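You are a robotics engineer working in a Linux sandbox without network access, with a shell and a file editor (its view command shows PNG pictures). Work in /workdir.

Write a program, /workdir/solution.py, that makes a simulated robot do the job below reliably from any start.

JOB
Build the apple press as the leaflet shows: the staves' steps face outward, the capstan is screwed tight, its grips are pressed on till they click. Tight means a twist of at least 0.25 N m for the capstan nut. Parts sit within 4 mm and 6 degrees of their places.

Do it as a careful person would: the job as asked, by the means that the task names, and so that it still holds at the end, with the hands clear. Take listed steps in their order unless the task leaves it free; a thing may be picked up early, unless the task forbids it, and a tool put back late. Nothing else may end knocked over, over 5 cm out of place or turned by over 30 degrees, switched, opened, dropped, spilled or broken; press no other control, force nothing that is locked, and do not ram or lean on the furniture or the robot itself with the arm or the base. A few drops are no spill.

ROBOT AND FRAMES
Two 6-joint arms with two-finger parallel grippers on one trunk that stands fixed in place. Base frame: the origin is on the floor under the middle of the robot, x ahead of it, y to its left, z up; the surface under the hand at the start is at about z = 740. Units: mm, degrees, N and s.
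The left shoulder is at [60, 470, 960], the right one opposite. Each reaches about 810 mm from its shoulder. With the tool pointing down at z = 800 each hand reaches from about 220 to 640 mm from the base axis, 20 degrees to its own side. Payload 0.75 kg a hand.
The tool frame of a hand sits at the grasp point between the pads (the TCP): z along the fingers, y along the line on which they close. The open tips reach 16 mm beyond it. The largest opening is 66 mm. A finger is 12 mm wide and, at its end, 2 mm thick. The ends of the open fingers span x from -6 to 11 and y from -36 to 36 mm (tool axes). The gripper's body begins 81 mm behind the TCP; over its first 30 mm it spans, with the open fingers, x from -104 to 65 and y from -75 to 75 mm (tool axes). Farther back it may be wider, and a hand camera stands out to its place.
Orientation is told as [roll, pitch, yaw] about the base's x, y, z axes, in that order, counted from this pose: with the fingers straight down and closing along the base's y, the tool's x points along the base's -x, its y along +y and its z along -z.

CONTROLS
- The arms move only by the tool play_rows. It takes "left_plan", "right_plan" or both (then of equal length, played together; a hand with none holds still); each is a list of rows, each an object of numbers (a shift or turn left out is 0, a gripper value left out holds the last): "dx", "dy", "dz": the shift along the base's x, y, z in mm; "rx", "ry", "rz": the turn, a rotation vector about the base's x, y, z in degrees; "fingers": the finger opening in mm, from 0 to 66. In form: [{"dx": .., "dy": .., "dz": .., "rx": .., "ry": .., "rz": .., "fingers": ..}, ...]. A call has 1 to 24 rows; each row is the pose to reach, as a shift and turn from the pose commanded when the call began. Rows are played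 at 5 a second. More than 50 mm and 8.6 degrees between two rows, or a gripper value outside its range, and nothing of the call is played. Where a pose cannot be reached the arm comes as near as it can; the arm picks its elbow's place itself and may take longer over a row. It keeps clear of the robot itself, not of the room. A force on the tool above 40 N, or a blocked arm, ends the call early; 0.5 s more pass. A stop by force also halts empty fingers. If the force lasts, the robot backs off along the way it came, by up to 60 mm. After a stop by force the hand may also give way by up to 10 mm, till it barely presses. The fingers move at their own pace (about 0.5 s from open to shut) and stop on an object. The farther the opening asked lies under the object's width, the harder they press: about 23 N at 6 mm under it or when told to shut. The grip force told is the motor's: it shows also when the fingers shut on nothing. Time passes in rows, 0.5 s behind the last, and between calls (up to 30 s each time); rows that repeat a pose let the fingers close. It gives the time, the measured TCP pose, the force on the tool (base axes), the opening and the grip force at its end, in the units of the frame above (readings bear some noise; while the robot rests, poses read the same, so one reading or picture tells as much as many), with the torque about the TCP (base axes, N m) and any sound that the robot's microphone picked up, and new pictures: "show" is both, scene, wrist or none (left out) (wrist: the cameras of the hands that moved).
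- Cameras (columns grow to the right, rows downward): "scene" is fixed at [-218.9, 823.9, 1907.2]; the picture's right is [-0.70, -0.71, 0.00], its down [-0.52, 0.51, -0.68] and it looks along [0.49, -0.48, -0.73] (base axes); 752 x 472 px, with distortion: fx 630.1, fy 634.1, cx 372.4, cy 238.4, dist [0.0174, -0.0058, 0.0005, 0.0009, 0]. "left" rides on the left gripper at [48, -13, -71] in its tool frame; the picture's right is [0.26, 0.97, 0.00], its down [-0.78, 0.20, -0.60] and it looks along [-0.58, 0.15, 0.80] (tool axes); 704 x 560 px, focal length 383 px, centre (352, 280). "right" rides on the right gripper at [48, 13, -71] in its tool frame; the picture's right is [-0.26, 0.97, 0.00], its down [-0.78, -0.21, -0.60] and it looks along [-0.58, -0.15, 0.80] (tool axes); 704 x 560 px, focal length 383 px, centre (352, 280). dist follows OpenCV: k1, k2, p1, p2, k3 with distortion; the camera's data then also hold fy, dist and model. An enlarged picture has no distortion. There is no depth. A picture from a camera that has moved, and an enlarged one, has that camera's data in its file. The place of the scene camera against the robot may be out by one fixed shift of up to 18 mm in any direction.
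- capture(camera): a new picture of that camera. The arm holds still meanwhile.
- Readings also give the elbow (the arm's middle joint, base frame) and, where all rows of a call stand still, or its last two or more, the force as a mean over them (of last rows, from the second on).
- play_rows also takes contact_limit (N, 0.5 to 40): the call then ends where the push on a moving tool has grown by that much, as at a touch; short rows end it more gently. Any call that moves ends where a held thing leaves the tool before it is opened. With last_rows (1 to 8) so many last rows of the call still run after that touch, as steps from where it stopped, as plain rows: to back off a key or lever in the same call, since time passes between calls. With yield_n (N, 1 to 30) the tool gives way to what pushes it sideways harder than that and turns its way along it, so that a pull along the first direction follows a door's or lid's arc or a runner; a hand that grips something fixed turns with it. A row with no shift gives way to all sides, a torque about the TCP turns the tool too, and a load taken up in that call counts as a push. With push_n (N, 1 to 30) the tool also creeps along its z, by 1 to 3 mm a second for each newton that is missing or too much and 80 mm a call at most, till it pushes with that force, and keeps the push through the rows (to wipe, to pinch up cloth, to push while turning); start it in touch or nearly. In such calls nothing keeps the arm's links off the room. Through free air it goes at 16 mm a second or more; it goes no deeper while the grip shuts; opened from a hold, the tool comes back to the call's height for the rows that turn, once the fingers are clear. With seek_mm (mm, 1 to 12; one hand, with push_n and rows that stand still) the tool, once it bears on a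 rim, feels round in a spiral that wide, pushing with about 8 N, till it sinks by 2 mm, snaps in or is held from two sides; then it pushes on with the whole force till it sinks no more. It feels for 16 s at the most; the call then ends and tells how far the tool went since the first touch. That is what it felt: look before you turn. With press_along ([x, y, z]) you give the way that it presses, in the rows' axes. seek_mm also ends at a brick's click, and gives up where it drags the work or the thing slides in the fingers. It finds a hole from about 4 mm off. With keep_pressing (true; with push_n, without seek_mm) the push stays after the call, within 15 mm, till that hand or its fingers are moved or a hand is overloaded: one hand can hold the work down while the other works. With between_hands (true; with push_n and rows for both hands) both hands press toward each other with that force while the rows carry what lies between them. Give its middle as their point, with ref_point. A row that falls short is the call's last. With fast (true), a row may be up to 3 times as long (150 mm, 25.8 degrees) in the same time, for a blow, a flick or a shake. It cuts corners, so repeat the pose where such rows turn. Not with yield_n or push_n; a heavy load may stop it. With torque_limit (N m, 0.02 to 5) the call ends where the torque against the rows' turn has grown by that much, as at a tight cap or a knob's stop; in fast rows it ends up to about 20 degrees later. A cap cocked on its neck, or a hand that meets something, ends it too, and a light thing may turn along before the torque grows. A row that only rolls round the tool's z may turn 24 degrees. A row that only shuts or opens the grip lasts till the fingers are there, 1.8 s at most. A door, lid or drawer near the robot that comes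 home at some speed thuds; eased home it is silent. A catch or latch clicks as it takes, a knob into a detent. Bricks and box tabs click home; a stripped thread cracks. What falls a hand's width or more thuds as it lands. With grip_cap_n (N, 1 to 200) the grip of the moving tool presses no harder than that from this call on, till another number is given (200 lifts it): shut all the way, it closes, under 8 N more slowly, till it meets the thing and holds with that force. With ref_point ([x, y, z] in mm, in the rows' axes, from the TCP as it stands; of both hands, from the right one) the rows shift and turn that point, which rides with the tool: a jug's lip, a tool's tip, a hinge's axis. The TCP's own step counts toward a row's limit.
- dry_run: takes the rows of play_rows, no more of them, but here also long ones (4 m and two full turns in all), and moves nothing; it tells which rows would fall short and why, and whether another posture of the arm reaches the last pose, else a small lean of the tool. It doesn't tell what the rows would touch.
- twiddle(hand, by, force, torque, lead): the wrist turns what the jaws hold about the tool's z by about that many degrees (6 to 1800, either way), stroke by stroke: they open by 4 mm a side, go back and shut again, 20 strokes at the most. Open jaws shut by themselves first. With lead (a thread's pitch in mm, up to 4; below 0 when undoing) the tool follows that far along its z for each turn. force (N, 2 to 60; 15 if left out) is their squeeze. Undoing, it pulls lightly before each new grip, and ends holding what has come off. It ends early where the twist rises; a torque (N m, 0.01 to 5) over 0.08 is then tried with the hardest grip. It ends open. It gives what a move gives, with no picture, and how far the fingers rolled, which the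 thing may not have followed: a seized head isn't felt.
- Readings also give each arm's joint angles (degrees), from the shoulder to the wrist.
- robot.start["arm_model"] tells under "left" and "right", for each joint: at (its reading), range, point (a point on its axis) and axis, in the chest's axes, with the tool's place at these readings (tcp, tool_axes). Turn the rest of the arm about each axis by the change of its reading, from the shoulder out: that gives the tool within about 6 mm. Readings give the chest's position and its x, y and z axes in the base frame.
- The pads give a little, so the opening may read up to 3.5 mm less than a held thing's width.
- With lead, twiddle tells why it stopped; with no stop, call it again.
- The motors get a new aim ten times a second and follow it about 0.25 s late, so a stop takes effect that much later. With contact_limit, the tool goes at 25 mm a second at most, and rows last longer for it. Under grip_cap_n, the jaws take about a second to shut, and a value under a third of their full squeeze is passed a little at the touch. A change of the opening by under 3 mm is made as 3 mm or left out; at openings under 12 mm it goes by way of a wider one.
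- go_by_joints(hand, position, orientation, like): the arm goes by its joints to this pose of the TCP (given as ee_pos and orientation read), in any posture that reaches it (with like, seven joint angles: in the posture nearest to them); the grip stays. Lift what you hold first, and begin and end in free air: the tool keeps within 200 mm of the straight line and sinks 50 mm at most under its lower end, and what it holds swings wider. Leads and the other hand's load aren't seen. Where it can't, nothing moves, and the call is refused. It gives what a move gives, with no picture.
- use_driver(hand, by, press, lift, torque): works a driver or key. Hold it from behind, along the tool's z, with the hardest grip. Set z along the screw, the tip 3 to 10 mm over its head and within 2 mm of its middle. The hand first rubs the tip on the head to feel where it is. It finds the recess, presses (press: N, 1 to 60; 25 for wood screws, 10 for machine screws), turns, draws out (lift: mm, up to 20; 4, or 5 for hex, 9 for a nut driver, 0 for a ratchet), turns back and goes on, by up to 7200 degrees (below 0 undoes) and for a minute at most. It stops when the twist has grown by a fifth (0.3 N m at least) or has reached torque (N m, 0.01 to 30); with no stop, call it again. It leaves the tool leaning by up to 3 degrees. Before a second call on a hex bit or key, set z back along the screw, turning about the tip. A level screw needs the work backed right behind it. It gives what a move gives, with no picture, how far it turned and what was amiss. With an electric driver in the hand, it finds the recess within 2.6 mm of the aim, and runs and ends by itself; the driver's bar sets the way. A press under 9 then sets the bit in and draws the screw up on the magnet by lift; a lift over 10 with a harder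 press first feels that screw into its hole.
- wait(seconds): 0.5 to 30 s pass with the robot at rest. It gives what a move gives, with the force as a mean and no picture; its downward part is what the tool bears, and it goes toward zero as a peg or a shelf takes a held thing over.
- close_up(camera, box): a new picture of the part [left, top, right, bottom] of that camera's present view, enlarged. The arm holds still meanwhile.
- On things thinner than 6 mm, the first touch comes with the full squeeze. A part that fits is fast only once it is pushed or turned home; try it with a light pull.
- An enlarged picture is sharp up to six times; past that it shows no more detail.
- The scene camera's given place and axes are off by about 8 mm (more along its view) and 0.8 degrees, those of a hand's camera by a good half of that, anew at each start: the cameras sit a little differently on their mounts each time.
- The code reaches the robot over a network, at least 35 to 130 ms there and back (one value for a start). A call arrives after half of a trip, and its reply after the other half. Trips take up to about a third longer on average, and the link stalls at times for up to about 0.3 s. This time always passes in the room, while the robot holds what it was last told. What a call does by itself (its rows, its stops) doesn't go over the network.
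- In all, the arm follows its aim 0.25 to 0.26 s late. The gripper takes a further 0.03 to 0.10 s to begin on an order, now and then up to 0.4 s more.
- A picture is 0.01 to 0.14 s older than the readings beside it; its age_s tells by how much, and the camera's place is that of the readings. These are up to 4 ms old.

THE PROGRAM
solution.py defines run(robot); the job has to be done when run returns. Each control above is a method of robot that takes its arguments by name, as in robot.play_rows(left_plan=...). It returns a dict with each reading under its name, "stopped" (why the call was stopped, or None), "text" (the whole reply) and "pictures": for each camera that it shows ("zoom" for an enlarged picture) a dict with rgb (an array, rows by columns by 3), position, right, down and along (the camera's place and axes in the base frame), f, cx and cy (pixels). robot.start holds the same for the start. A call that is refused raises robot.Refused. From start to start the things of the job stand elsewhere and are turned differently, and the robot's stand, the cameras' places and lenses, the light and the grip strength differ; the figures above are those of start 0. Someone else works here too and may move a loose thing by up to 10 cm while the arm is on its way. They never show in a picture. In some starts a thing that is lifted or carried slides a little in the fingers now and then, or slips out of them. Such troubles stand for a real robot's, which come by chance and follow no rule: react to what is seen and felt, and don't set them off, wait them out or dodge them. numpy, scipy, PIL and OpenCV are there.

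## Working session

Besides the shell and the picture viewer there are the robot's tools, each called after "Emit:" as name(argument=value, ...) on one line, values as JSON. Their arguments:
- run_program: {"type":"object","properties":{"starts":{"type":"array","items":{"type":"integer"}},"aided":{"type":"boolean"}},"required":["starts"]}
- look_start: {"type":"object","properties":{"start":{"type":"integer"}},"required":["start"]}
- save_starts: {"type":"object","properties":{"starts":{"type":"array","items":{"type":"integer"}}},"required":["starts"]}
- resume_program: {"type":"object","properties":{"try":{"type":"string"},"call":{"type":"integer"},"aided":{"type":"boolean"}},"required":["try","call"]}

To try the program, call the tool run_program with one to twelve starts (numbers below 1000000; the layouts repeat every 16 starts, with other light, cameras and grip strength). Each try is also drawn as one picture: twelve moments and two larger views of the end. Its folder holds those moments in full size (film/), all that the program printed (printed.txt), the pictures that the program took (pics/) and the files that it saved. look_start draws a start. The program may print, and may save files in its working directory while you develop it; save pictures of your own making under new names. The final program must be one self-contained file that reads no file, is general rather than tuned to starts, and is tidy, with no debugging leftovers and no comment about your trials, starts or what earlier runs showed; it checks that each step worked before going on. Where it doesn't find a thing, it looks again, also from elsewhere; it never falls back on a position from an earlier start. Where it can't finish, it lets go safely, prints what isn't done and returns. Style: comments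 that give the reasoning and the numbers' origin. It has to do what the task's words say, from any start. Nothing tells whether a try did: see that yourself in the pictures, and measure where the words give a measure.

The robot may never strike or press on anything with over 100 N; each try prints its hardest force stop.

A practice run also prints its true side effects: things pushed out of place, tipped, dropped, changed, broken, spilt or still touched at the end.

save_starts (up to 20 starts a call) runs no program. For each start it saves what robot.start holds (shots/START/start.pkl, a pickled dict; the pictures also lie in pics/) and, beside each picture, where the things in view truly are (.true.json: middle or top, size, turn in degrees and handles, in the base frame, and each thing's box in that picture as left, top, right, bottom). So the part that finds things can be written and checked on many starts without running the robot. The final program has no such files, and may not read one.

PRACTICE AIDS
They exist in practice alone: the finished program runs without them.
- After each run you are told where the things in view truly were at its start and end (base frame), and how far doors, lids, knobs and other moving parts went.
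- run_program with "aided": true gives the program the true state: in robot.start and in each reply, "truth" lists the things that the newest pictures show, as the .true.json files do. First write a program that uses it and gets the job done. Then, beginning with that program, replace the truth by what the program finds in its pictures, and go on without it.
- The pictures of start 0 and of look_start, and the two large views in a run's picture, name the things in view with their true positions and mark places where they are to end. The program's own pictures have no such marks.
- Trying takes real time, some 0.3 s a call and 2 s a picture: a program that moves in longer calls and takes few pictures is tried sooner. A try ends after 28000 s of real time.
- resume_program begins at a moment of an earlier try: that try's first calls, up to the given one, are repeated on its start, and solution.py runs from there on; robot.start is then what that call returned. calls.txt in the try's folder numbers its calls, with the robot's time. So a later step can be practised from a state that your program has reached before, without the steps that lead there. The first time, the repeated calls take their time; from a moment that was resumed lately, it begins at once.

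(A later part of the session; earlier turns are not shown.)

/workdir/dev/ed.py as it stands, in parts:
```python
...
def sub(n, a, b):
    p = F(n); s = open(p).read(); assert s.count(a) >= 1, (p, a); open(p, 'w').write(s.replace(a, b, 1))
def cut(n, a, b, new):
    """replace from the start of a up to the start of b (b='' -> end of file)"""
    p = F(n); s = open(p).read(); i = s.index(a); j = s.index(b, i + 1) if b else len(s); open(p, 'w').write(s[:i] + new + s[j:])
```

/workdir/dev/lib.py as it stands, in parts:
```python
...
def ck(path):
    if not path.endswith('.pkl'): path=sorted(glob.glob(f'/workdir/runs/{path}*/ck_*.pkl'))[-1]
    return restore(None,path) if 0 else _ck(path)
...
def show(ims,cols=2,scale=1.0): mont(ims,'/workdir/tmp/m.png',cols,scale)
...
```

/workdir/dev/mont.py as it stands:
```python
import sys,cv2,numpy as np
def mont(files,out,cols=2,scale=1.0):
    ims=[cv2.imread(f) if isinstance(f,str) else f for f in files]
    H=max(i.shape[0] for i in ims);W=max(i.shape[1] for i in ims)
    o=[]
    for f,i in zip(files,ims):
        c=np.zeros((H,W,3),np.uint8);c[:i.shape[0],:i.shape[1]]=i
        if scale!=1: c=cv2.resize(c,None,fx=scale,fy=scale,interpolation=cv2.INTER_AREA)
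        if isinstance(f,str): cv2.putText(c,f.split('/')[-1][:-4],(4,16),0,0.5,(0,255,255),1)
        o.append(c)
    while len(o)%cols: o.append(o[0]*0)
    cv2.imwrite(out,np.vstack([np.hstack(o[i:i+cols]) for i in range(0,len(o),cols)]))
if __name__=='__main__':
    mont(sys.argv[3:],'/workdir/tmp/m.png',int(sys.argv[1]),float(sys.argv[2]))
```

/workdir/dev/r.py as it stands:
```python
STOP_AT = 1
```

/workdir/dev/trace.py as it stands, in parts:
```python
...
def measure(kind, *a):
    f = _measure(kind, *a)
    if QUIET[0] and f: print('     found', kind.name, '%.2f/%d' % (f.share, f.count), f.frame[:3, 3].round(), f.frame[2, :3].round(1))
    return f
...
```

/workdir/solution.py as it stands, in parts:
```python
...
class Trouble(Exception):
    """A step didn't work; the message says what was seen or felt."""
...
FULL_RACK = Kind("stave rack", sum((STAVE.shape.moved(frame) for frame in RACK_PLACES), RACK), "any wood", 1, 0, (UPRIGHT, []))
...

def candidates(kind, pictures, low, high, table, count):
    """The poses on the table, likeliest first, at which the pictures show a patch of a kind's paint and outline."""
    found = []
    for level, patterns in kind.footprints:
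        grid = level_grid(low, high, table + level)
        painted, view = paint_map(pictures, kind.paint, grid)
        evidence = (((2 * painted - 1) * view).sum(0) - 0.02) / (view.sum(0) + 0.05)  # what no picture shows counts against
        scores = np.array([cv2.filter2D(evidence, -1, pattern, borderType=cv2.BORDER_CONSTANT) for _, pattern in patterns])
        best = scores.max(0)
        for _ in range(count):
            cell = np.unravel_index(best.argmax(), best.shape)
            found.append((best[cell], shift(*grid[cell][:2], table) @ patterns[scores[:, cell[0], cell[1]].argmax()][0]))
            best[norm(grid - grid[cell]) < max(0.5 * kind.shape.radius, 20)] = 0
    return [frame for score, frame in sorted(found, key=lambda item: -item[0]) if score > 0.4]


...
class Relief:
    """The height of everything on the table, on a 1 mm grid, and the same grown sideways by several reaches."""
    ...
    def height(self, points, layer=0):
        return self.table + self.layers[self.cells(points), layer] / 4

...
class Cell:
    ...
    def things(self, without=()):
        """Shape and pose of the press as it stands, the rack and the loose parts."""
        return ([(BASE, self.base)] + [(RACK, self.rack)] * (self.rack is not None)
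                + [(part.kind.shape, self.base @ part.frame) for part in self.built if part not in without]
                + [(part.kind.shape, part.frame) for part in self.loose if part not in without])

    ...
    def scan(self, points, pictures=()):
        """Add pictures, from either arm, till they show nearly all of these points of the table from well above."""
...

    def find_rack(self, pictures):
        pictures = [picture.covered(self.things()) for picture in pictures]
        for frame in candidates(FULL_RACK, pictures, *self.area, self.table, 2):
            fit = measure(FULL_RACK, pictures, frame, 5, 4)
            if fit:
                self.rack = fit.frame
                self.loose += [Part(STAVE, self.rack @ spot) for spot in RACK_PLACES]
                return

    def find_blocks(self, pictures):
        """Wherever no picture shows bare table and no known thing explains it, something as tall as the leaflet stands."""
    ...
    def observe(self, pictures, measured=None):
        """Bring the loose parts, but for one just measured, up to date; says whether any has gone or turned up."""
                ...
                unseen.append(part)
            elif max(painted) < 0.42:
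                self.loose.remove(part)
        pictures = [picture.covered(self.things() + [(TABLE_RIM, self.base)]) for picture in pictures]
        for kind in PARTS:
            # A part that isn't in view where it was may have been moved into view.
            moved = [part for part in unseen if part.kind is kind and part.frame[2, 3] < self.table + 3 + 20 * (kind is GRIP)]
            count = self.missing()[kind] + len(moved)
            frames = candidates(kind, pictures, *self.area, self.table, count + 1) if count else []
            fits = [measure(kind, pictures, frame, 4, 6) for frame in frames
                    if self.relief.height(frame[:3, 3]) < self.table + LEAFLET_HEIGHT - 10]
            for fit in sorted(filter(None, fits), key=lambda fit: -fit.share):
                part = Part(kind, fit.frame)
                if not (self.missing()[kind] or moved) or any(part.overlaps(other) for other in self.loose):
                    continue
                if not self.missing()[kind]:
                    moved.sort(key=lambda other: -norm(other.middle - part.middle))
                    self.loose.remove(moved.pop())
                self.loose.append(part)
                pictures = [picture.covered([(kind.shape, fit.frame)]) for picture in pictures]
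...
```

```bash
cd /workdir; cat src/90_job.py; cat dev/hook.py dev/trace.py dev/lib.py dev/build.py dev/ed.py
```

```text
# ---------------------------------------------------------------- the job

SLOTS = turn(2, np.arange(8) * 45 * DEG) @ shift(SLOT_RADIUS)
NUT_START, NUT_SEAT, PITCH = 114.0, 102.7, 1.8  # on the spindle's cone, on the collar, and per turn
CRANK_RADIUS = 47.0  # between the nut's hub and the staves
TWIST = 600.0  # N mm: over twice what is asked, since it is known only to about a quarter


class Job(Handling):
    def __init__(self, robot):
        super().__init__(robot)
        self.done = 0

    def steps(self):
        """In the leaflet's order."""
        on_spindle = (STRAINER, BOARD, SPACER, SPACER, COLLAR)
        return ([("look over the table", self.prepare)]
                + [(f"put the {kind.name} on the spindle", partial(self.stack, kind)) for kind in on_spindle]
                + [(f"stand stave {number} in a slot", self.stand_stave) for number in range(1, 9)]
                + [("put the hoop on the staves", self.put_hoop), ("put the capstan nut on", self.put_nut),
                   ("screw the capstan nut tight", self.screw_down)]
                + [(f"press grip {number} on", self.put_grip) for number in (1, 2)] + [("try the nut again", self.try_nut)])

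    def work(self):
        try:
            for _, step in self.steps()[self.done:]:
                step()
                self.done += 1
        except Trouble as trouble:
            print(f"Giving up: {trouble}. Not done:", "; ".join(name for name, _ in self.steps()[self.done:]))
        for arm in self.arms.values():
            self.withdraw(arm)

    def placed(self, kind):
        return [part for part in self.built if part.kind is kind]

    def prepare(self):
        self.find_base()
        for arm in sorted(self.arms.values(), key=lambda arm: norm(arm.geometry.shoulder - self.base[:3, 3])):
            self.calibrate(arm)
        self.survey()

    def leave(self, arm, seat, rise):
        """Let go of a part over its seat and see that it has got there."""
        tool = arm.tool
        self.release(arm, self.built, seat, rise)
        part, doubt = self.built[-1], spread(1.5, 1.5, 3, 1.5, 1.5, 0.1 if self.built[-1].kind.sides == ROUND else 1.5)
        seen = self.refit(part, self.shoot(arm), doubt) or self.refit(part, self.look_at(arm, part.kind, self.base @ seat, tool), doubt)
        if not seen or apart(part.kind, part.frame, seat) > 4:
            print("NOT SEEN IN PLACE", seen, step_of(inverse(seat) @ part.frame))
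        part.frame = seat
        self.remap()

    def stack(self, kind):
        level = max((place(part.frame, part.kind.points)[:, 2].max() for part in self.built), default=0.0)
        entry = SPINDLE_TOP - level
        self.bring(kind, shift(z=level) @ kind.likes, entry, 2, partial(self.leave, rise=entry + 18))

    def stand_stave(self):
        """Fill the slot that would be hardest to get at with all the others filled."""
        empty = [slot for slot in SLOTS if all(apart(STAVE, slot, part.frame) > 20 for part in self.placed(STAVE))]

        def hardship(slot):
            relief = self.relief_of(self.things() + [(STAVE.shape, self.base @ other) for other in empty if other is not slot])
            return sum(min(self.leave_costs(arm, STAVE, self.base @ slot[None], 36, relief).min(), 6) for arm in self.arms.values())

        self.bring(STAVE, max(empty, key=hardship)[None], SLOT_TOP, 1, partial(self.leave, rise=36))

    def put_hoop(self):
        """The inner finger has no room beside a stave, so the hoop is let go half way down their tops."""
        self.bring(HOOP, shift(z=STAVE_STEP) @ HOOP.likes, STAVE_TOP - STAVE_STEP, 9, partial(self.leave, rise=34))

    def put_nut(self):
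        seats = shift(z=NUT_START) @ turn(2, np.arange(ROUND) * 2 * np.pi / ROUND)
        self.bring(NUT, seats, SPINDLE_TOP - NUT_START, -4, partial(self.leave, rise=35))

    # ---- the capstan nut

    def screw_down(self):
        """Push the bar round with a shut hand, half a turn a stroke, along the side on which the hand moves away from its shoulder.

        The hand leans back, so on the other side the finger's shank would meet the bar first.
        """
        nut, centre = self.placed(NUT)[0], self.base[:3, 3]
        arm = min(self.arms.values(), key=lambda arm: norm(arm.geometry.shoulder - centre))
        outward = shift(*centre) @ turn(2, np.arctan2(*(centre - arm.geometry.shoulder)[1::-1]))

        def tools(angles, level, lean):
            spots = shift(CRANK_RADIUS * np.cos(angles), CRANK_RADIUS * np.sin(angles), level)
            return outward @ spots @ TOOL_DOWN @ turn(1, -lean) @ shift(*-TIP)

        lean = next((lean for lean in np.arange(20, 50, 5) * DEG
                     if arm.strain(arm.geometry.joints(tools(0.0, NUT_START + 48, lean))) < 1.0), 50 * DEG)
        for _ in range(30):
            level = nut.frame[2, 3]
            # The finger comes down 28 degrees behind the bar and leaves it some 30 degrees past straight ahead.
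            first = (yaw_of(inverse(outward) @ self.base @ nut.frame) + 10 * DEG) % np.pi + 18 * DEG
            self.go(arm, arm.geometry.joints(tools(first, level + 45, lean)), 0)
            arm.slide(tools(first, level + 8, lean), 6)
            arm.settle(tools(first, level + 8, lean), TIP, 2.0, 2)
            if level > NUT_SEAT + 2.2:
                arc = np.linspace(first, -5 * DEG, int(first / (6 * DEG)) + 2)[1:]
                arm.follow(arm.geometry.joints(tools(arc, level + 8, lean)), free=False)
                tight = False
            else:
                tight = self.wind(arm, TIP, first + 5 * DEG, 14 * DEG)
            last = np.arctan2(*place(inverse(outward) @ arm.tool, TIP[None])[0, 1::-1]) % (2 * np.pi)
            arm.slide(tools(last + 12 * DEG, level + 8, lean), 4, free=False)
            arm.rise(40)
            turned = wrap(last - first + np.pi / 2) - np.pi / 2
            nut.frame = (shift(z=level + PITCH * turned / (2 * np.pi))
                         @ turn(2, yaw_of(inverse(self.base) @ outward) + last - (15 if tight else 27) * DEG))
            self.remap()
            if not self.refit(nut, self.shoot(arm), spread(0.5, 0.5, 2, 1, 1, 10)):
                print("NUT NOT SEEN")
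            if tight:
                return
        raise Trouble("the capstan nut doesn't get tight")

    def wind(self, arm, point, sweep, ahead):
        """Carry a point of the tool clockwise round the spindle by steps, feeling the twist; says whether the nut got tight.

        The bar lies ahead of the point by an angle. Each step is sized to add what force is still wanted.
        """
        start, force = arm.tool, 0.0
        spoke = (place(start, point[None])[0] - self.base[:3, 3]) * [1, 1, 0]
        lever, angle = norm(spoke) * np.cos(ahead), 0.0
        try:
            for _ in range(60):
                now = place(arm.tool, point[None])[0] - self.base[:3, 3]
                angle += wrap(np.arctan2(spoke[1], spoke[0]) - np.arctan2(now[1], now[0]) - angle)
                if angle > sweep or force * lever > TWIST:
                    break
                normal = np.cross(turn(2, -angle - ahead)[:3, :3] @ unit(spoke), UP)
                levers = normal @ arm.levers(point)
                lag = levers / arm.STIFFNESS
                step = min(0.6 * (TWIST / lever - force) * 1000 * (lag @ levers) / lever + 2 * DEG, 10 * DEG)
                aim = arm.geometry.joints(shift(*(turn(2, -angle - step)[:3, :3] @ spoke - spoke)) @ start) + force * lag
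                arm.follow(aim[None], free=False)
                force = max(normal @ arm.felt(point, aim), 0)
        except Stopped:
            return force * lever > TWIST / 2
        arm.push(point, np.zeros(3))
        return force * lever > TWIST

    def put_grip(self):
        """The fingers slip at about 18 N, less than a grip may need, so it is set on its pin and pressed from above."""
        nut = self.placed(NUT)[0]
        pins = [pin for pin in shift(np.array([PIN_RADIUS, -PIN_RADIUS]), 0, BAR_TOP)
                if all(norm((nut.frame @ pin - grip.frame)[:3, 3]) > 20 for grip in self.placed(GRIP))]
        self.heard.clear()
        self.bring(GRIP, np.concatenate([pin @ GRIP.likes for pin in pins]), PIN_TOP - BAR_TOP, 0, partial(self.leave, rise=35), nut)
        for _ in range(3):
            if "snap" not in self.heard:
                self.press(place(self.base @ self.built[-1].frame, np.array([[0, 0, GRIP_TOP + 2]]))[0], range(8, 45, 6))
        if "snap" not in self.heard:
            raise Trouble("the grip doesn't click")

    def poise(self, spots, points, cost):
        """Bring a point of a shut hand to one of these spots, from above, in the least awkward way; gives the arm and the point.

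        The point may depend on the hand's lean; the cost is a further one, per arm and spot.
        """
        leans = np.tile(LEANS, ROUND)
        points = points(leans)
        tools = shift(*spots.T)[:, None] @ np.repeat(GRIP.likes, len(LEANS), 0) @ TOOL_DOWN @ turn(1, leans) @ shift(*-points.T)
        costs = {arm: self.pose_costs(arm, tools, [0], 30, self.relief) + abs(leans) + cost(arm)[:, None] for arm in self.arms.values()}
        arm = min(costs, key=lambda arm: costs[arm].min())
        if costs[arm].min() == np.inf:
            raise Trouble("no hand can get there")
        spot, way = np.unravel_index(costs[arm].argmin(), tools.shape[:2])
        self.go(arm, arm.geometry.joints(shift(z=30) @ tools[spot, way]), 0)
        arm.slide(tools[spot, way], 5)
        arm.settle(tools[spot, way], points[way], 1.0)
        return arm, points[way]

    def press(self, spot, forces):
        """Press straight down on a spot with the lower corner of a shut hand, harder and harder till something snaps."""
        arm, corner = self.poise(spot[None] + 6 * UP, lambda leans: TIP - np.outer(np.sign(leans), [6, 0, 0]), lambda arm: np.zeros(1))
        with suppress(Stopped):
            arm.slide(shift(z=-9) @ arm.tool, 2, free=False)
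            for force in forces:
                if "snap" not in self.heard:
                    arm.push(corner, -force * UP)
        arm.rise(30)

    def try_nut(self):
        """Pressing the grips on can ease the nut, so push one of them round till it is tight again."""
        frame = self.base @ self.placed(NUT)[0].frame
        spots = place(frame @ NUT.likes @ turn(2, 24 * DEG), np.array([[PIN_RADIUS, 0, BAR_TOP + 14]]))[:, 0]
        spokes = unit(spots - frame[:3, 3])
        # A push across the arm's reach is the one that is felt best.
        arm, _ = self.poise(spots, lambda leans: np.tile(TIP, (len(leans), 1)),
                            lambda arm: 1 - abs(spokes @ unit(frame[:3, 3] - arm.geometry.shoulder)))
        start = arm.tool
        tight = self.wind(arm, TIP, 35 * DEG, 8 * DEG)
        arm.slide(start, 4, free=False)
        arm.rise(40)
        if not tight:
            raise Trouble("the capstan nut doesn't get tight")


def run(robot):
    Job(robot).work()


# ======== development harness (not part of the final program)
import pickle, time, traceback, os, io
np.set_printoptions(precision=2, suppress=True, linewidth=200)
LOG = []
KINDS = {kind.name: kind for kind in (STRAINER, BOARD, SPACER, COLLAR, STAVE, HOOP, NUT, GRIP, FULL_RACK)}
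U6 = np.array([1, 1, 1, DEG, DEG, DEG])
class Spy:
    def __init__(s, robot, n=0):
        s._r = robot; s.n = n; s.start = robot.start; s.Refused = robot.Refused; s.truth = {}; s.last = None; s.time = 0
    def __getattr__(s, name):
        f = getattr(s._r, name)
        def call(**kw):
            r = f(**kw); s.n += 1; s.last = r; s.time = r.get('time', s.time)
            LOG.append(dict(n=s.n, name=name, kw=kw, r={k: v for k, v in r.items() if k != 'pictures'}))
            odd = [l for l in r.get('text', '').split('\n') if 'short' in l or 'sound' in l or 'heard' in l]
            if r.get('stopped') or odd: print('  #%d' % s.n, name, r.get('stopped'), odd)
            return r
        return call
class Pk(pickle.Pickler):
    def persistent_id(s, o):
        if isinstance(o, Spy): return ('robot',)
        if isinstance(o, type) and globals().get(o.__name__) is o: return ('g', o.__name__)
        if type(o).__name__ == 'Kind': return ('kind', o.name)
        if isinstance(o, (Relief, Body)): return ('none',)
        if isinstance(o, Picture): return ('pic', dict(rgb=cv2.imencode('.png', o.rgb)[1].tobytes(), f=o.focal, cx=o.centre[0] + .5, cy=o.centre[1] + .5), o.frame)
        if isinstance(o, np.ndarray) and o.dtype == np.uint8 and o.ndim == 3: return ('im', cv2.imencode('.png', o)[1].tobytes())
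class Upk(pickle.Unpickler):
    robot = None
    def persistent_load(s, p):
        dec = lambda b: cv2.imdecode(np.frombuffer(b, np.uint8), 1)
        if p[0] == 'robot': return s.robot
        if p[0] == 'g': return globals()[p[1]]
        if p[0] == 'kind': return KINDS[p[1]]
        if p[0] == 'im': return dec(p[1])
        if p[0] == 'pic': return Picture({**p[1], 'rgb': dec(p[1]['rgb'])}, p[2])
def dump(name, x):
    with open(name, 'wb') as f: Pk(f).dump(x)
def undump(name, robot=None):
    u = Upk(open(name, 'rb')); u.robot = robot; return u.load()
def checkpoint(c, tag=''):
    dump('ck_%04d.pkl' % c.robot.n, c); print('checkpoint', c.robot.n, tag)
def restore(robot, path):
    robot.n = int(path.split('_')[-1][:-4]) if robot else 0; c = undump(path, robot); c.bodies = {h: Body(a) for h, a in c.arms.items()}
    if hasattr(c, 'remap'): c.remap()
    return c
def truth(c, name=None):
    for t in c.robot.last.get('truth', []):
        if name is None or t['name'] == name: print('   TRUE', t['name'], t['centre'], t['yaw'], t['tilt'])
def zoomview(c, arm, target, dist, el, bearing, half):
    q = vantage_points(arm, target, dist, el, 20000); eye = (arm.geometry.tool(q) @ c.calibration.mount(arm.hand))[:, :3, 3] - target
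    q = q[np.argsort(abs(wrap(np.arctan2(eye[:, 1], eye[:, 0]) - bearing * DEG)))]
    q = c.free_postures(arm, q, 200); c.go(arm, q[0], OPEN); p = c.shoot(arm)
    uv = p.project(target[None])[0]; h = half * p.focal / norm(p.frame[:3, 3] - target)
    bx = [max(uv[0] - h * 1.257, 0), max(uv[1] - h, 0), min(uv[0] + h * 1.257, 704), min(uv[1] + h, 560)]
    d = c.robot.close_up(camera=arm.hand, box=[int(v) for v in bx])['pictures']['zoom']; c.shots.append((arm.hand, d, arm.gap))
def old2new(c):
    k = c.calibration; k.values[26] += 2; k.guess[26] += 2; k.views = [(h, q, T @ shift(z=2), w) for h, q, T, w in k.views]
    for p in c.built:
        if p.kind is STAVE: p.frame[2, 3] = 0
    c.remap(); return c


# ======== tracing
NAMES = {id(k.shape): k.name for k in KINDS.values()}; NAMES[id(BASE)] = 'base'
QUIET = [False]
_fit = fit_shape
def fit_shape(shape, pictures, guess, doubt, *a, **k):
    f = _fit(shape, pictures, guess, doubt, *a, **k)
    if not QUIET[0] and (f.share > .4 or sys._getframe(1).f_code.co_name != '<genexpr>'): print('     fit %s %s %.2f/%d' % (sys._getframe(1).f_code.co_name, NAMES[id(shape)], f.share, f.count), (f.frame - guess)[:3, 3].round(1), (step_of(f.frame @ inverse(guess))[3:] / DEG).round(1))
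    return f
import sys
def wrapm(cls, name, before=None, after=None):
    f = getattr(cls, name)
    def g(s, *a, **k):
        if before: before(s, *a, **k)
        r = f(s, *a, **k)
        if after: after(s, r, *a, **k)
        return r
    setattr(cls, name, g)
wrapm(Planner, 'plan', after=lambda s, p, *a: print('  #%d plan' % s.robot.n, p.part.kind.name, p.arm.hand, 'final' if p.final else 'RELAY', '%.1f' % p.cost, 'w %.0f' % p.width, 'at', p.part.frame[:3, 3].round(), 'lean %.0f/%.0f' % (np.arccos(-p.tool[2, 2]) / DEG, np.arccos(-(p.goal @ inverse(p.in_hand))[2, 2]) / DEG)))
def _settle(s, r, tool, point=np.zeros(3), *a):
    e = (place(s.tool, point[None]) - place(tool, point[None]))[0]
    if norm(e * [1, 1, .4]) > 1.6: print('     settle', e.round(1))
wrapm(Arm, 'settle', after=_settle)
wrapm(Handling, 'take', after=lambda s, r, p: print('    #%d taken gap %.1f' % (s.robot.n, p.arm.gap)))
wrapm(Handling, 'insert', after=lambda s, r, p, *a: print('    #%d down' % s.robot.n, (p.arm.tool @ p.arm.held.frame - s.base @ r)[:3, 3].round(1), 'gap %.1f' % p.arm.gap))
0 and wrapm(Arm, 'felt', after=lambda s, r, point, aim: print('     felt', r.round(1), ((aim - s.joints) / DEG).round(1), s.reply[s.hand + '_contact_force']))
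wrapm(Arm, 'push', after=lambda s, r, point, force: print('     push', force, s.reply[s.hand + '_contact_force'], place(s.tool, point[None])[0].round(1), s.heard))
wrapm(Job, 'wind', after=lambda s, r, *a: print('    #%d wind' % s.robot.n, r))
wrapm(Handling, 'refit', after=lambda s, r, part, *a: print('     refit', r, part.frame[:3, 3].round(1), 'yaw %.1f' % (yaw_of(part.frame) / DEG), (part.frame[:2, 2] / DEG).round(1)))
def _obs(s, r, *a):
    if r: print('    observe changed', [(p.kind.name, p.frame[:3, 3].round().tolist()) for p in s.loose if p.kind is not STAVE or abs(p.frame[2, 3] - s.table - 6) > 3], 'missing', {k.name: n for k, n in s.missing().items()})
wrapm(Cell, 'observe', after=_obs)
_measure = measure
def measure(kind, *a):
    f = _measure(kind, *a)
    if QUIET[0] and f: print('     found', kind.name, '%.2f/%d' % (f.share, f.count), f.frame[:3, 3].round(), f.frame[2, :3].round(1))
    return f
def _ck(c, tag):
    shots = c.shots; c.shots = deque(list(shots)[-1:], maxlen=60); checkpoint(c, tag); c.shots = shots
wrapm(Handling, 'recover', before=lambda s, arm: (print('    RECOVER'), _ck(s, 'trouble')))
_steps = Job.steps
def steps(s):
    def one(name, f):
        def g():
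            print('== #%d t=%.0f cpu=%.0f %s' % (s.robot.n, s.robot.time, time.process_time(), name)); QUIET[0] = s.done == 0
            if s.done >= STOP_AT: raise Trouble('dev stop')
            f(); s.done += 1; _ck(s, ''); s.done -= 1
        return g
    return [(n, one(n, f)) for n, f in _steps(s)]
Job.steps = steps
RESUME, STOP_AT, FIX = None, 99, None
def run(robot):
    robot = Spy(robot)
    c = restore(robot, RESUME) if RESUME else Job(robot)
    if FIX: c = FIX(c)
    try: c.work()
    except Exception: traceback.print_exc(); _ck(c, 'crash')
    dump('log.pkl', LOG); print(' ' * 1500); print('END done', c.done, 'calls', robot.n, 'cpu %.0f' % time.process_time())
import sys,glob,pickle,time
sys.path.insert(0,'/workdir/dev')
for _f in sorted(glob.glob('/workdir/src/*.py')): exec(compile(open(_f).read(),_f,'exec'))
from mont import mont
np.set_printoptions(precision=2,suppress=True,linewidth=200)
def canvas(p,s=1,gamma=.7):
    im=(255*(p.rgb[...,::-1]/255.)**gamma).astype(np.uint8)
    return cv2.resize(im,None,fx=s,fy=s,interpolation=cv2.INTER_CUBIC)
def dots(im,uv,col,s=1,r=.9):
    for u,v in (uv+.5)*s-.5:
        if abs(u)<5000 and abs(v)<5000: cv2.circle(im,(int(u*16),int(v*16)),int(r*16),col,-1,cv2.LINE_AA,4)
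    return im
def overlay(p,shape,T,im=None,s=1,lit=False,col=None,r=1.1):
    if im is None: im=canvas(p,s)
    o=Outline(p,shape,T,lit)
    if len(o.points):
        uv=o.project(T)[1];g,w,_,px=o.match(T,.6);ok=(w>.2)&(abs(g)<1.5*np.hypot(.5*px,.15))
        dots(im,uv[ok],col or (0,255,0),s,r);dots(im,uv[~ok],col or (255,0,255),s,r)
    return im
def label(im,t): cv2.putText(im,t,(4,18),0,.55,(0,255,255),1,cv2.LINE_AA);return im
def crop(im,uv,pad=25,size=470):
    lo=uv.min(0)-pad;hi=uv.max(0)+pad;c=(lo+hi)/2;h=max(hi-lo)/2;k=size/(2*h)
    return cv2.warpAffine(im,np.array([[k,0,size/2-k*c[0]],[0,k,size/2-k*c[1]]]),(size,size),flags=cv2.INTER_CUBIC)
class FakeRobot:
    def __init__(s,n): s.start=pickle.load(open(f'/workdir/shots/{n%16}/start.pkl','rb'))
def unpack(shots): return [(h,{**d,'rgb':cv2.imdecode(d['rgb'],1)},*r) for h,d,*r in shots]
def load(run,cls=None):
    D=pickle.load(open(f'/workdir/runs/{run}/data.pkl','rb'));c=(cls or Cell)(FakeRobot(int(run.split('start')[1])))
    c.calibration.values=D['cal'];c.shots=unpack(D['shots']);return c,D
U=np.array([1,1,1,DEG,DEG,DEG])

exec(compile(open('/workdir/dev/hook.py').read(),'hook','exec'))
def ck(path):
    if not path.endswith('.pkl'): path=sorted(glob.glob(f'/workdir/runs/{path}*/ck_*.pkl'))[-1]
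    return restore(None,path) if 0 else _ck(path)
def _ck(path):
    c=undump(path);c.bodies={h:Body(a) for h,a in c.arms.items()}
    if hasattr(c,'remap'): c.remap()
    return c
def show(ims,cols=2,scale=1.0): mont(ims,'/workdir/tmp/m.png',cols,scale)
class Plot:
    def __init__(s,x0,x1,y0,y1,size=480,title=''):
        s.b=(x0,x1,y0,y1);s.n=size;s.im=np.full((size,size,3),255,np.uint8)
        def ticks(a,b):
            st=10**np.floor(np.log10((b-a)/4)); st*=5 if (b-a)/st>20 else 2 if (b-a)/st>10 else 1
            return np.arange(np.ceil(a/st)*st,b,st)
        for x in ticks(x0,x1): cv2.line(s.im,s.px(x,y0),s.px(x,y1),(220,)*3); cv2.putText(s.im,'%g'%x,(s.px(x,y0)[0],size-4),0,.33,(0,0,0))
        for y in ticks(y0,y1): cv2.line(s.im,s.px(x0,y),s.px(x1,y),(220,)*3); cv2.putText(s.im,'%g'%y,(2,s.px(x0,y)[1]),0,.33,(0,0,0))
        cv2.putText(s.im,title,(40,14),0,.45,(0,0,0))
    def px(s,x,y): return (int((x-s.b[0])/(s.b[1]-s.b[0])*s.n),int((s.b[3]-y)/(s.b[3]-s.b[2])*s.n))
    def dot(s,x,y,col=(0,0,0),r=2): cv2.circle(s.im,s.px(x,y),r,col,-1,cv2.LINE_AA)
import json
def pics(run,c,lo=0,hi=1e9,gap=66):
    out=[]
    for f in sorted(glob.glob(f'/workdir/runs/{run}/pics/*.json')):
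        n,h=f.split('/')[-1][:-5].split('_')[:2]
        if h not in HANDS or not lo<=int(n)<=hi or f.endswith('true.json'): continue
        d=json.load(open(f)); d['rgb']=cv2.imread(f[:-4]+'png')[...,::-1].copy(); out.append((int(n),c.picture(h,d,gap)))
    return out
"""python3 dev/build.py [extra.py ...] -> solution.py (src/*.py + extras); also importable: from build import L"""
import glob,sys,os
def text(extra=()):
    return ''.join(open(f).read() for f in sorted(glob.glob('/workdir/src/*.py'))+list(extra))
if __name__=='__main__':
    open('/workdir/solution.py','w').write(text(sys.argv[1:]))
import glob
def F(n): return glob.glob('/workdir/src/%s*.py' % n)[0] if n[0].isdigit() else '/workdir/dev/' + n
def sub(n, a, b):
    p = F(n); s = open(p).read(); assert s.count(a) >= 1, (p, a); open(p, 'w').write(s.replace(a, b, 1))
def cut(n, a, b, new):
    """replace from the start of a up to the start of b (b='' -> end of file)"""
    p = F(n); s = open(p).read(); i = s.index(a); j = s.index(b, i + 1) if b else len(s); open(p, 'w').write(s[:i] + new + s[j:])
```

```bash
cd /workdir; sed -i "s/print(' ' \* 1500)/print(' ' * 2100)/" dev/trace.py; for s in 20 21 22 23; do echo == $s; grep -v '^ *$' runs/036_start$s/printed.txt | cut -c1-260 | tail -22; ls runs/036_start$s | head; done; nproc; free -g
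```

```text
== 20
== #0 t=0 cpu=1 look over the table
     found stave rack 0.74/1448 [368. 298. 741.] [0. 0. 1.]
     found pressing board 0.76/346 [ 362. -203.  740.] [-0. -0.  1.]
     found strainer plate 0.85/208 [300. -39. 736.] [-0.  0.  1.]
     found basket hoop 0.64/521 [568. 288. 740.] [ 0. -0.  1.]
     found capstan nut 0.79/332 [594. -88. 740.] [ 0. -0.  1.]
     found spacer block 0.78/214 [ 544. -350.  741.] [ 0. -0.  1.]
     found thrust collar 0.80/128 [455. -92. 741.] [-0. -0.  1.]
     found capstan grip 0.67/138 [ 480. -407.  753.] [-1.  0.  0.]
     found capstan grip 0.77/129 [ 429. -411.  753.] [-1. -0.  0.]
    observe changed [('pressing board', [362.0, -203.0, 740.0]), ('strainer plate', [300.0, -39.0, 736.0]), ('basket hoop', [568.0, 288.0, 740.0]), ('capstan nut', [594.0, -88.0, 740.0]), ('spacer block', [544.0, -350.0, 741.0]), ('thrust collar', [455.0, -92.
checkpoint 67 
== #67 t=203 cpu=20 put the strainer plate on the spindle
Giving up: dev stop. Not done: put the strainer plate on the spindle; put the pressing board on the spindle; put the spacer block on the spindle; put the spacer block on the spindle; put the thrust collar on the spindle; stand stave 1 in a slot; stand stave 2 
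END done 1 calls 69 cpu 20
calls.txt
ck_0067.pkl
film
film.png
log.pkl
pics
printed.txt
solution.py
== 21
== #0 t=0 cpu=1 look over the table
     found stave rack 0.65/1253 [415. 253. 740.] [-0.  0.  1.]
     found pressing board 0.78/349 [ 437. -495.  739.] [0. 0. 1.]
     found pressing board 0.79/349 [ 437. -495.  739.] [0. 0. 1.]
     found strainer plate 0.78/248 [388. -90. 740.] [-0. -0.  1.]
     found capstan nut 0.73/314 [ 563. -267.  740.] [-0.  0.  1.]
     found spacer block 0.76/199 [ 607. -111.  740.] [-0.  0.  1.]
     found spacer block 0.84/204 [ 362. -334.  739.] [-0.  0.  1.]
     found spacer block 0.82/204 [ 361. -333.  741.] [-0.  0.  1.]
     found thrust collar 0.80/128 [ 574. -493.  740.] [0. 0. 1.]
     found capstan grip 0.86/138 [ 633. -442.  752.] [-1.  0.  0.]
     found capstan grip 0.52/131 [ 626. -428.  740.] [-0.  0.  1.]
     found capstan grip 0.88/124 [ 372. -201.  752.] [-1.  0.  0.]
    observe changed [('pressing board', [437.0, -495.0, 739.0]), ('strainer plate', [388.0, -90.0, 740.0]), ('capstan nut', [563.0, -267.0, 740.0]), ('spacer block', [362.0, -334.0, 739.0]), ('spacer block', [607.0, -111.0, 740.0]), ('thrust collar', [574.0, -
checkpoint 68 
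== #68 t=200 cpu=18 put the strainer plate on the spindle
Giving up: dev stop. Not done: put the strainer plate on the spindle; put the pressing board on the spindle; put the spacer block on the spindle; put the spacer block on the spindle; put the thrust collar on the spindle; stand stave 1 in a slot; stand stave 2 
END done 1 calls 70 cpu 18
calls.txt
ck_0068.pkl
film
film.png
log.pkl
pics
printed.txt
solution.py
== 22
== #0 t=0 cpu=1 look over the table
     found stave rack 0.62/1343 [364. 199. 740.] [-0.  0.  1.]
     found pressing board 0.81/334 [ 484. -387.  738.] [-0.  0.  1.]
     found strainer plate 0.76/249 [ 337. -222.  737.] [-0. -0.  1.]
     found basket hoop 0.66/496 [541. 310. 739.] [0. 0. 1.]
     found capstan nut 0.74/328 [ 597. -170.  739.] [-0. -0.  1.]
     found spacer block 0.76/214 [ 490. -256.  739.] [0. 0. 1.]
     found spacer block 0.71/208 [353.  -2. 739.] [-0. -0.  1.]
     found spacer block 0.76/212 [ 490. -256.  739.] [-0.  0.  1.]
     found thrust collar 0.80/128 [ 639. -303.  739.] [-0. -0.  1.]
     found capstan grip 0.82/138 [ 377. -335.  751.] [-1.  0.  0.]
    observe changed [('pressing board', [484.0, -387.0, 738.0]), ('strainer plate', [337.0, -222.0, 737.0]), ('basket hoop', [541.0, 310.0, 739.0]), ('capstan nut', [597.0, -170.0, 739.0]), ('spacer block', [490.0, -256.0, 739.0]), ('spacer block', [353.0, -2.
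checkpoint 73 
== #73 t=226 cpu=19 put the strainer plate on the spindle
Giving up: dev stop. Not done: put the strainer plate on the spindle; put the pressing board on the spindle; put the spacer block on the spindle; put the spacer block on the spindle; put the thrust collar on the spindle; stand stave 1 in a slot; stand stave 2 
END done 1 calls 74 cpu 19
calls.txt
ck_0073.pkl
film
film.png
log.pkl
pics
printed.txt
solution.py
== 23
== #0 t=0 cpu=1 look over the table
     found stave rack 0.62/1797 [361. 401. 740.] [ 0. -0.  1.]
     found pressing board 0.74/282 [ 353. -305.  740.] [0. 0. 1.]
     found pressing board 0.77/330 [ 354. -295.  744.] [0. 0. 1.]
     found strainer plate 0.85/252 [339.  64. 736.] [-0. -0.  1.]
     found basket hoop 0.64/508 [565. 361. 739.] [ 0. -0.  1.]
     found capstan nut 0.79/336 [574.  20. 740.] [ 0. -0.  1.]
     found spacer block 0.77/211 [298. 225. 741.] [-0. -0.  1.]
     found spacer block 0.85/204 [ 636. -240.  741.] [-0. -0.  1.]
     found spacer block 0.88/196 [ 635. -240.  743.] [-0. -0.  1.]
     found capstan grip 0.83/138 [625. -63. 752.] [-1. -0.  0.]
     found capstan grip 0.83/124 [296. -68. 752.] [-1.  0.  0.]
     found capstan grip 0.52/96 [323. -76. 740.] [-0.  0.  1.]
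    observe changed [('pressing board', [354.0, -295.0, 744.0]), ('strainer plate', [339.0, 64.0, 736.0]), ('basket hoop', [565.0, 361.0, 739.0]), ('capstan nut', [574.0, 20.0, 740.0]), ('spacer block', [635.0, -240.0, 743.0]), ('spacer block', [298.0, 225.0, 
checkpoint 69 
== #69 t=201 cpu=20 put the strainer plate on the spindle
Giving up: dev stop. Not done: put the strainer plate on the spindle; put the pressing board on the spindle; put the spacer block on the spindle; put the spacer block on the spindle; put the thrust collar on the spindle; stand stave 1 in a slot; stand stave 2 
END done 1 calls 70 cpu 20
calls.txt
ck_0069.pkl
film
film.png
log.pkl
pics
printed.txt
solution.py
2
               total        used        free      shared  buff/cache   available
Mem:               3           0           3           0           0           3
Swap:              0           0           0
```

```bash
cd /workdir/dev; cat > /tmp/a.py <<'E'
from lib import *
def topview(c,marks=(),s=.6):
    H=c.relief.layers[:,0].reshape(c.relief.SIZE[::-1])/4
    im=cv2.applyColorMap(np.clip(np.sqrt(H/300)*255,0,255).astype(np.uint8),cv2.COLORMAP_VIRIDIS)
    for m in marks: cv2.circle(im,tuple(int(v) for v in np.array(m)-c.relief.CORNER),25,(0,0,255),2)
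    im=im[200:1600,100:750].transpose(1,0,2)[::-1,::-1]
    return cv2.resize(np.ascontiguousarray(im),None,fx=s,fy=s,interpolation=cv2.INTER_AREA)
ims=[]
for s,m in ((20,(708,-304)),(21,(682,227)),(22,(721,-253)),(23,(706,-302))):
    c=ck(f'036_start{s}'); ims.append(topview(c,[m],.5))
show(ims,2)
E
PYTHONPATH=. python3 /tmp/a.py
```

```text
Traceback (most recent call last):
  File "/tmp/a.py", line 1, in <module>
    from lib import *
  File "/workdir/dev/lib.py", line 3, in <module>
    for _f in sorted(glob.glob('/workdir/src/*.py')): exec(compile(open(_f).read(),_f,'exec'))
                                                      ~~~~^^^^^^^^^^^^^^^^^^^^^^^^^^^^^^^^^^^^
  File "/workdir/src/10_math.py", line 17, in <module>
    import cv2
ModuleNotFoundError: No module named 'cv2'
```

View /workdir/tmp/m.png

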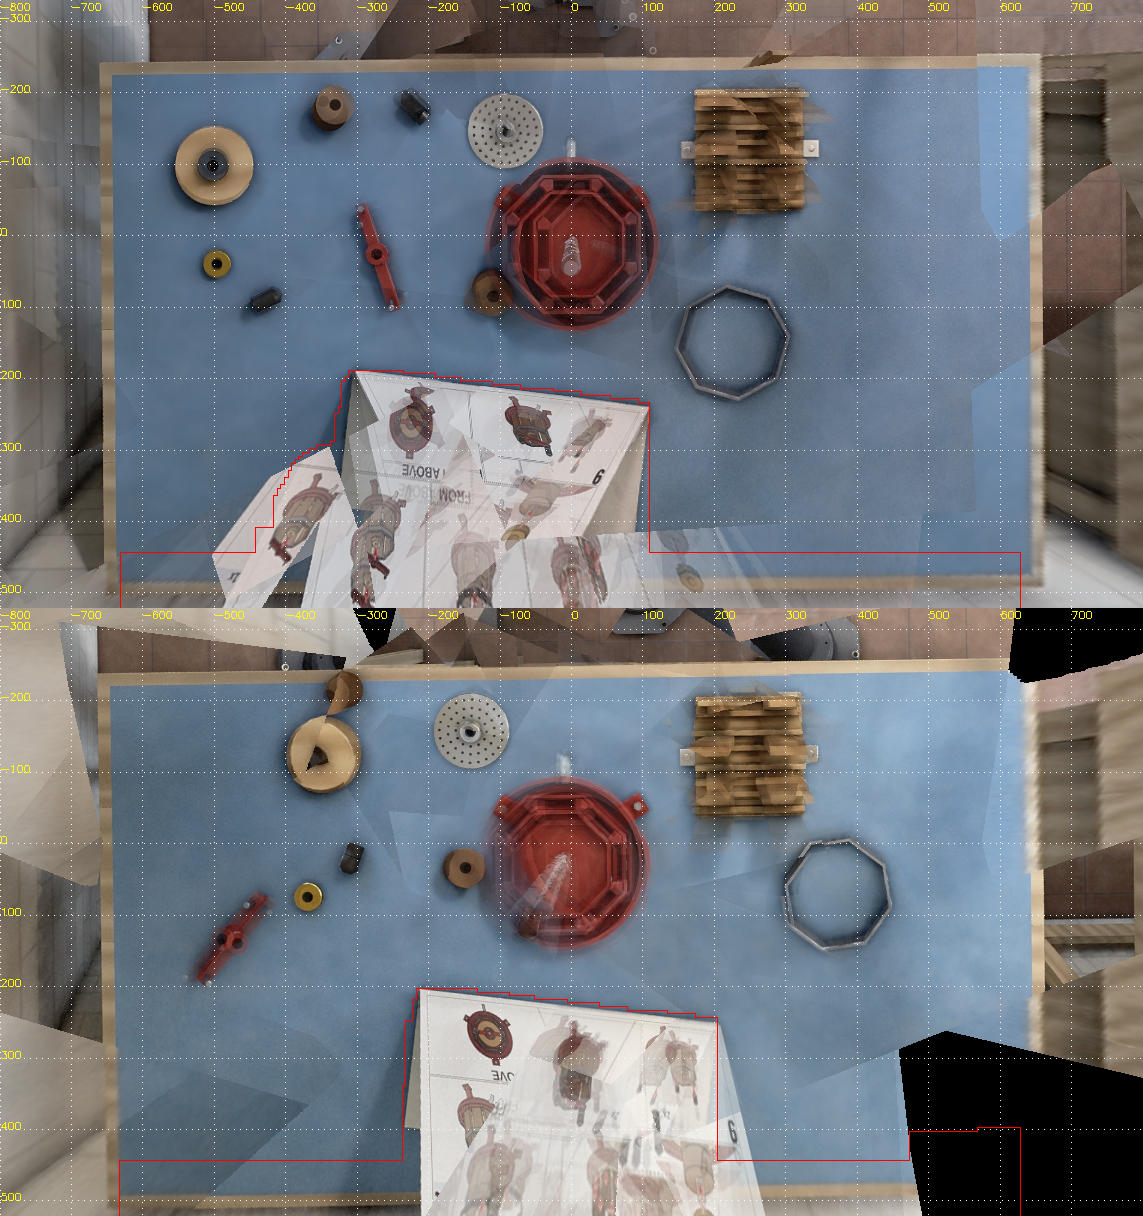

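```bash
cd /workdir/dev; echo $PYTHONPATH; cat > /workdir/dev/x <<'E'
#!/bin/bash
cd /workdir/dev; PYTHONPATH=$PYTHONPATH:/workdir/dev python3 "$@"
E
chmod +x x; ./x /tmp/a.py
```

```text
(no output)
```

View /workdir/tmp/m.png

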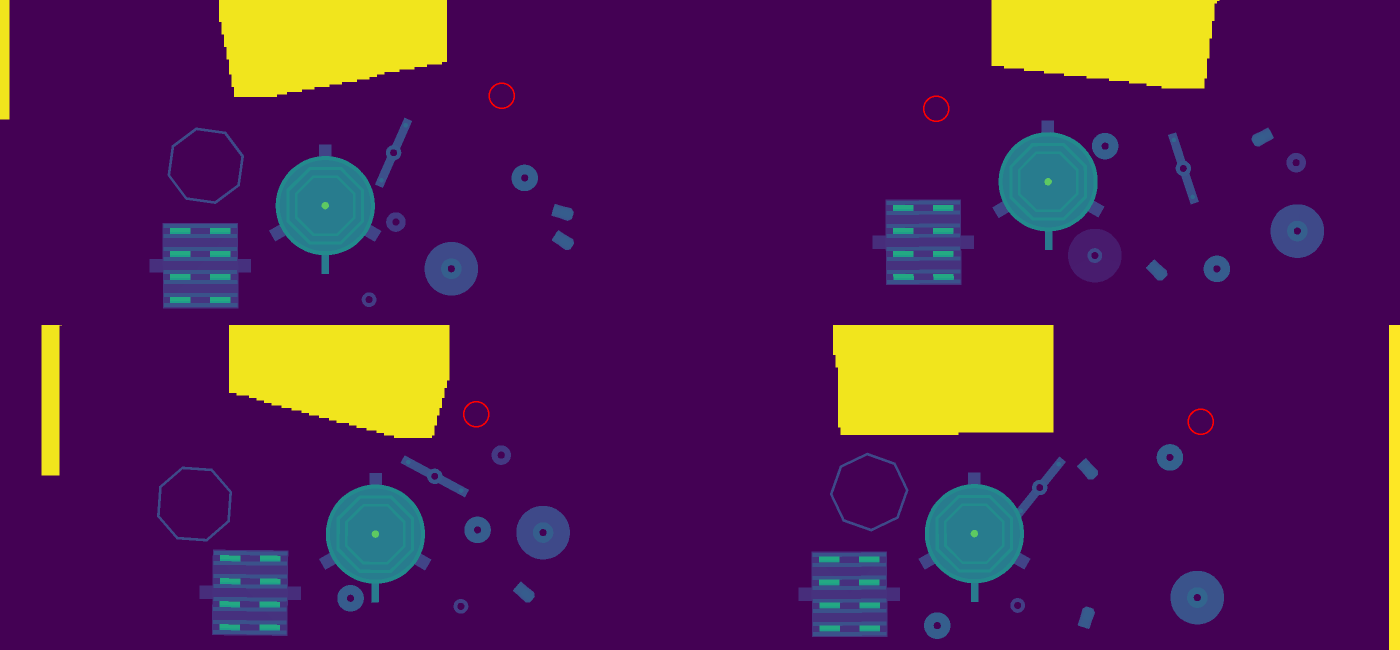

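```bash
cd /workdir/dev; cat > /tmp/e.py <<'E'
from ed import *
cut('70','        for _ in range(3):\n            self.find_rack','    def find_rack','''        for _ in range(3):
            self.find_rack(pictures)
            if self.rack is not None:
                self.relief = Relief(self.table, self.things())  # without the blocks that were only assumed
                self.observe(pictures)
                self.find_blocks(pictures)
                return
            pictures += self.scan(points)
        raise Trouble("the stave rack isn't to be seen")

''')
sub('70','candidates(FULL_RACK, pictures, *self.area, self.table, 2)','candidates(FULL_RACK, pictures, *self.area, Relief(self.table, self.things()), 2)')
cut('70','            frames = candidates(kind','            for fit in sorted(filter','''            frames = candidates(kind, pictures, *self.area, self.relief, count + 2) if count else []
            fits = [measure(kind, pictures, frame, 4, 6) for frame in frames]
''')
sub('45','def candidates(kind, pictures, low, high, table, count):','def candidates(kind, pictures, low, high, relief, count):')
sub('45','    found = []\n    for level','    found, table = [], relief.table\n    for level')
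sub('45','best = scores.max(0)','best = scores.max(0) * (relief.height(grid) < table + 200)  # the leaflet has pictures of the parts')
E
./x /tmp/e.py; cd ..; echo "" > dev/r.py; python3 dev/build.py dev/hook.py dev/trace.py dev/r.py
python3 -c "
import ast;ast.parse(open('solution.py').read())"
```

```text
(no output)
```

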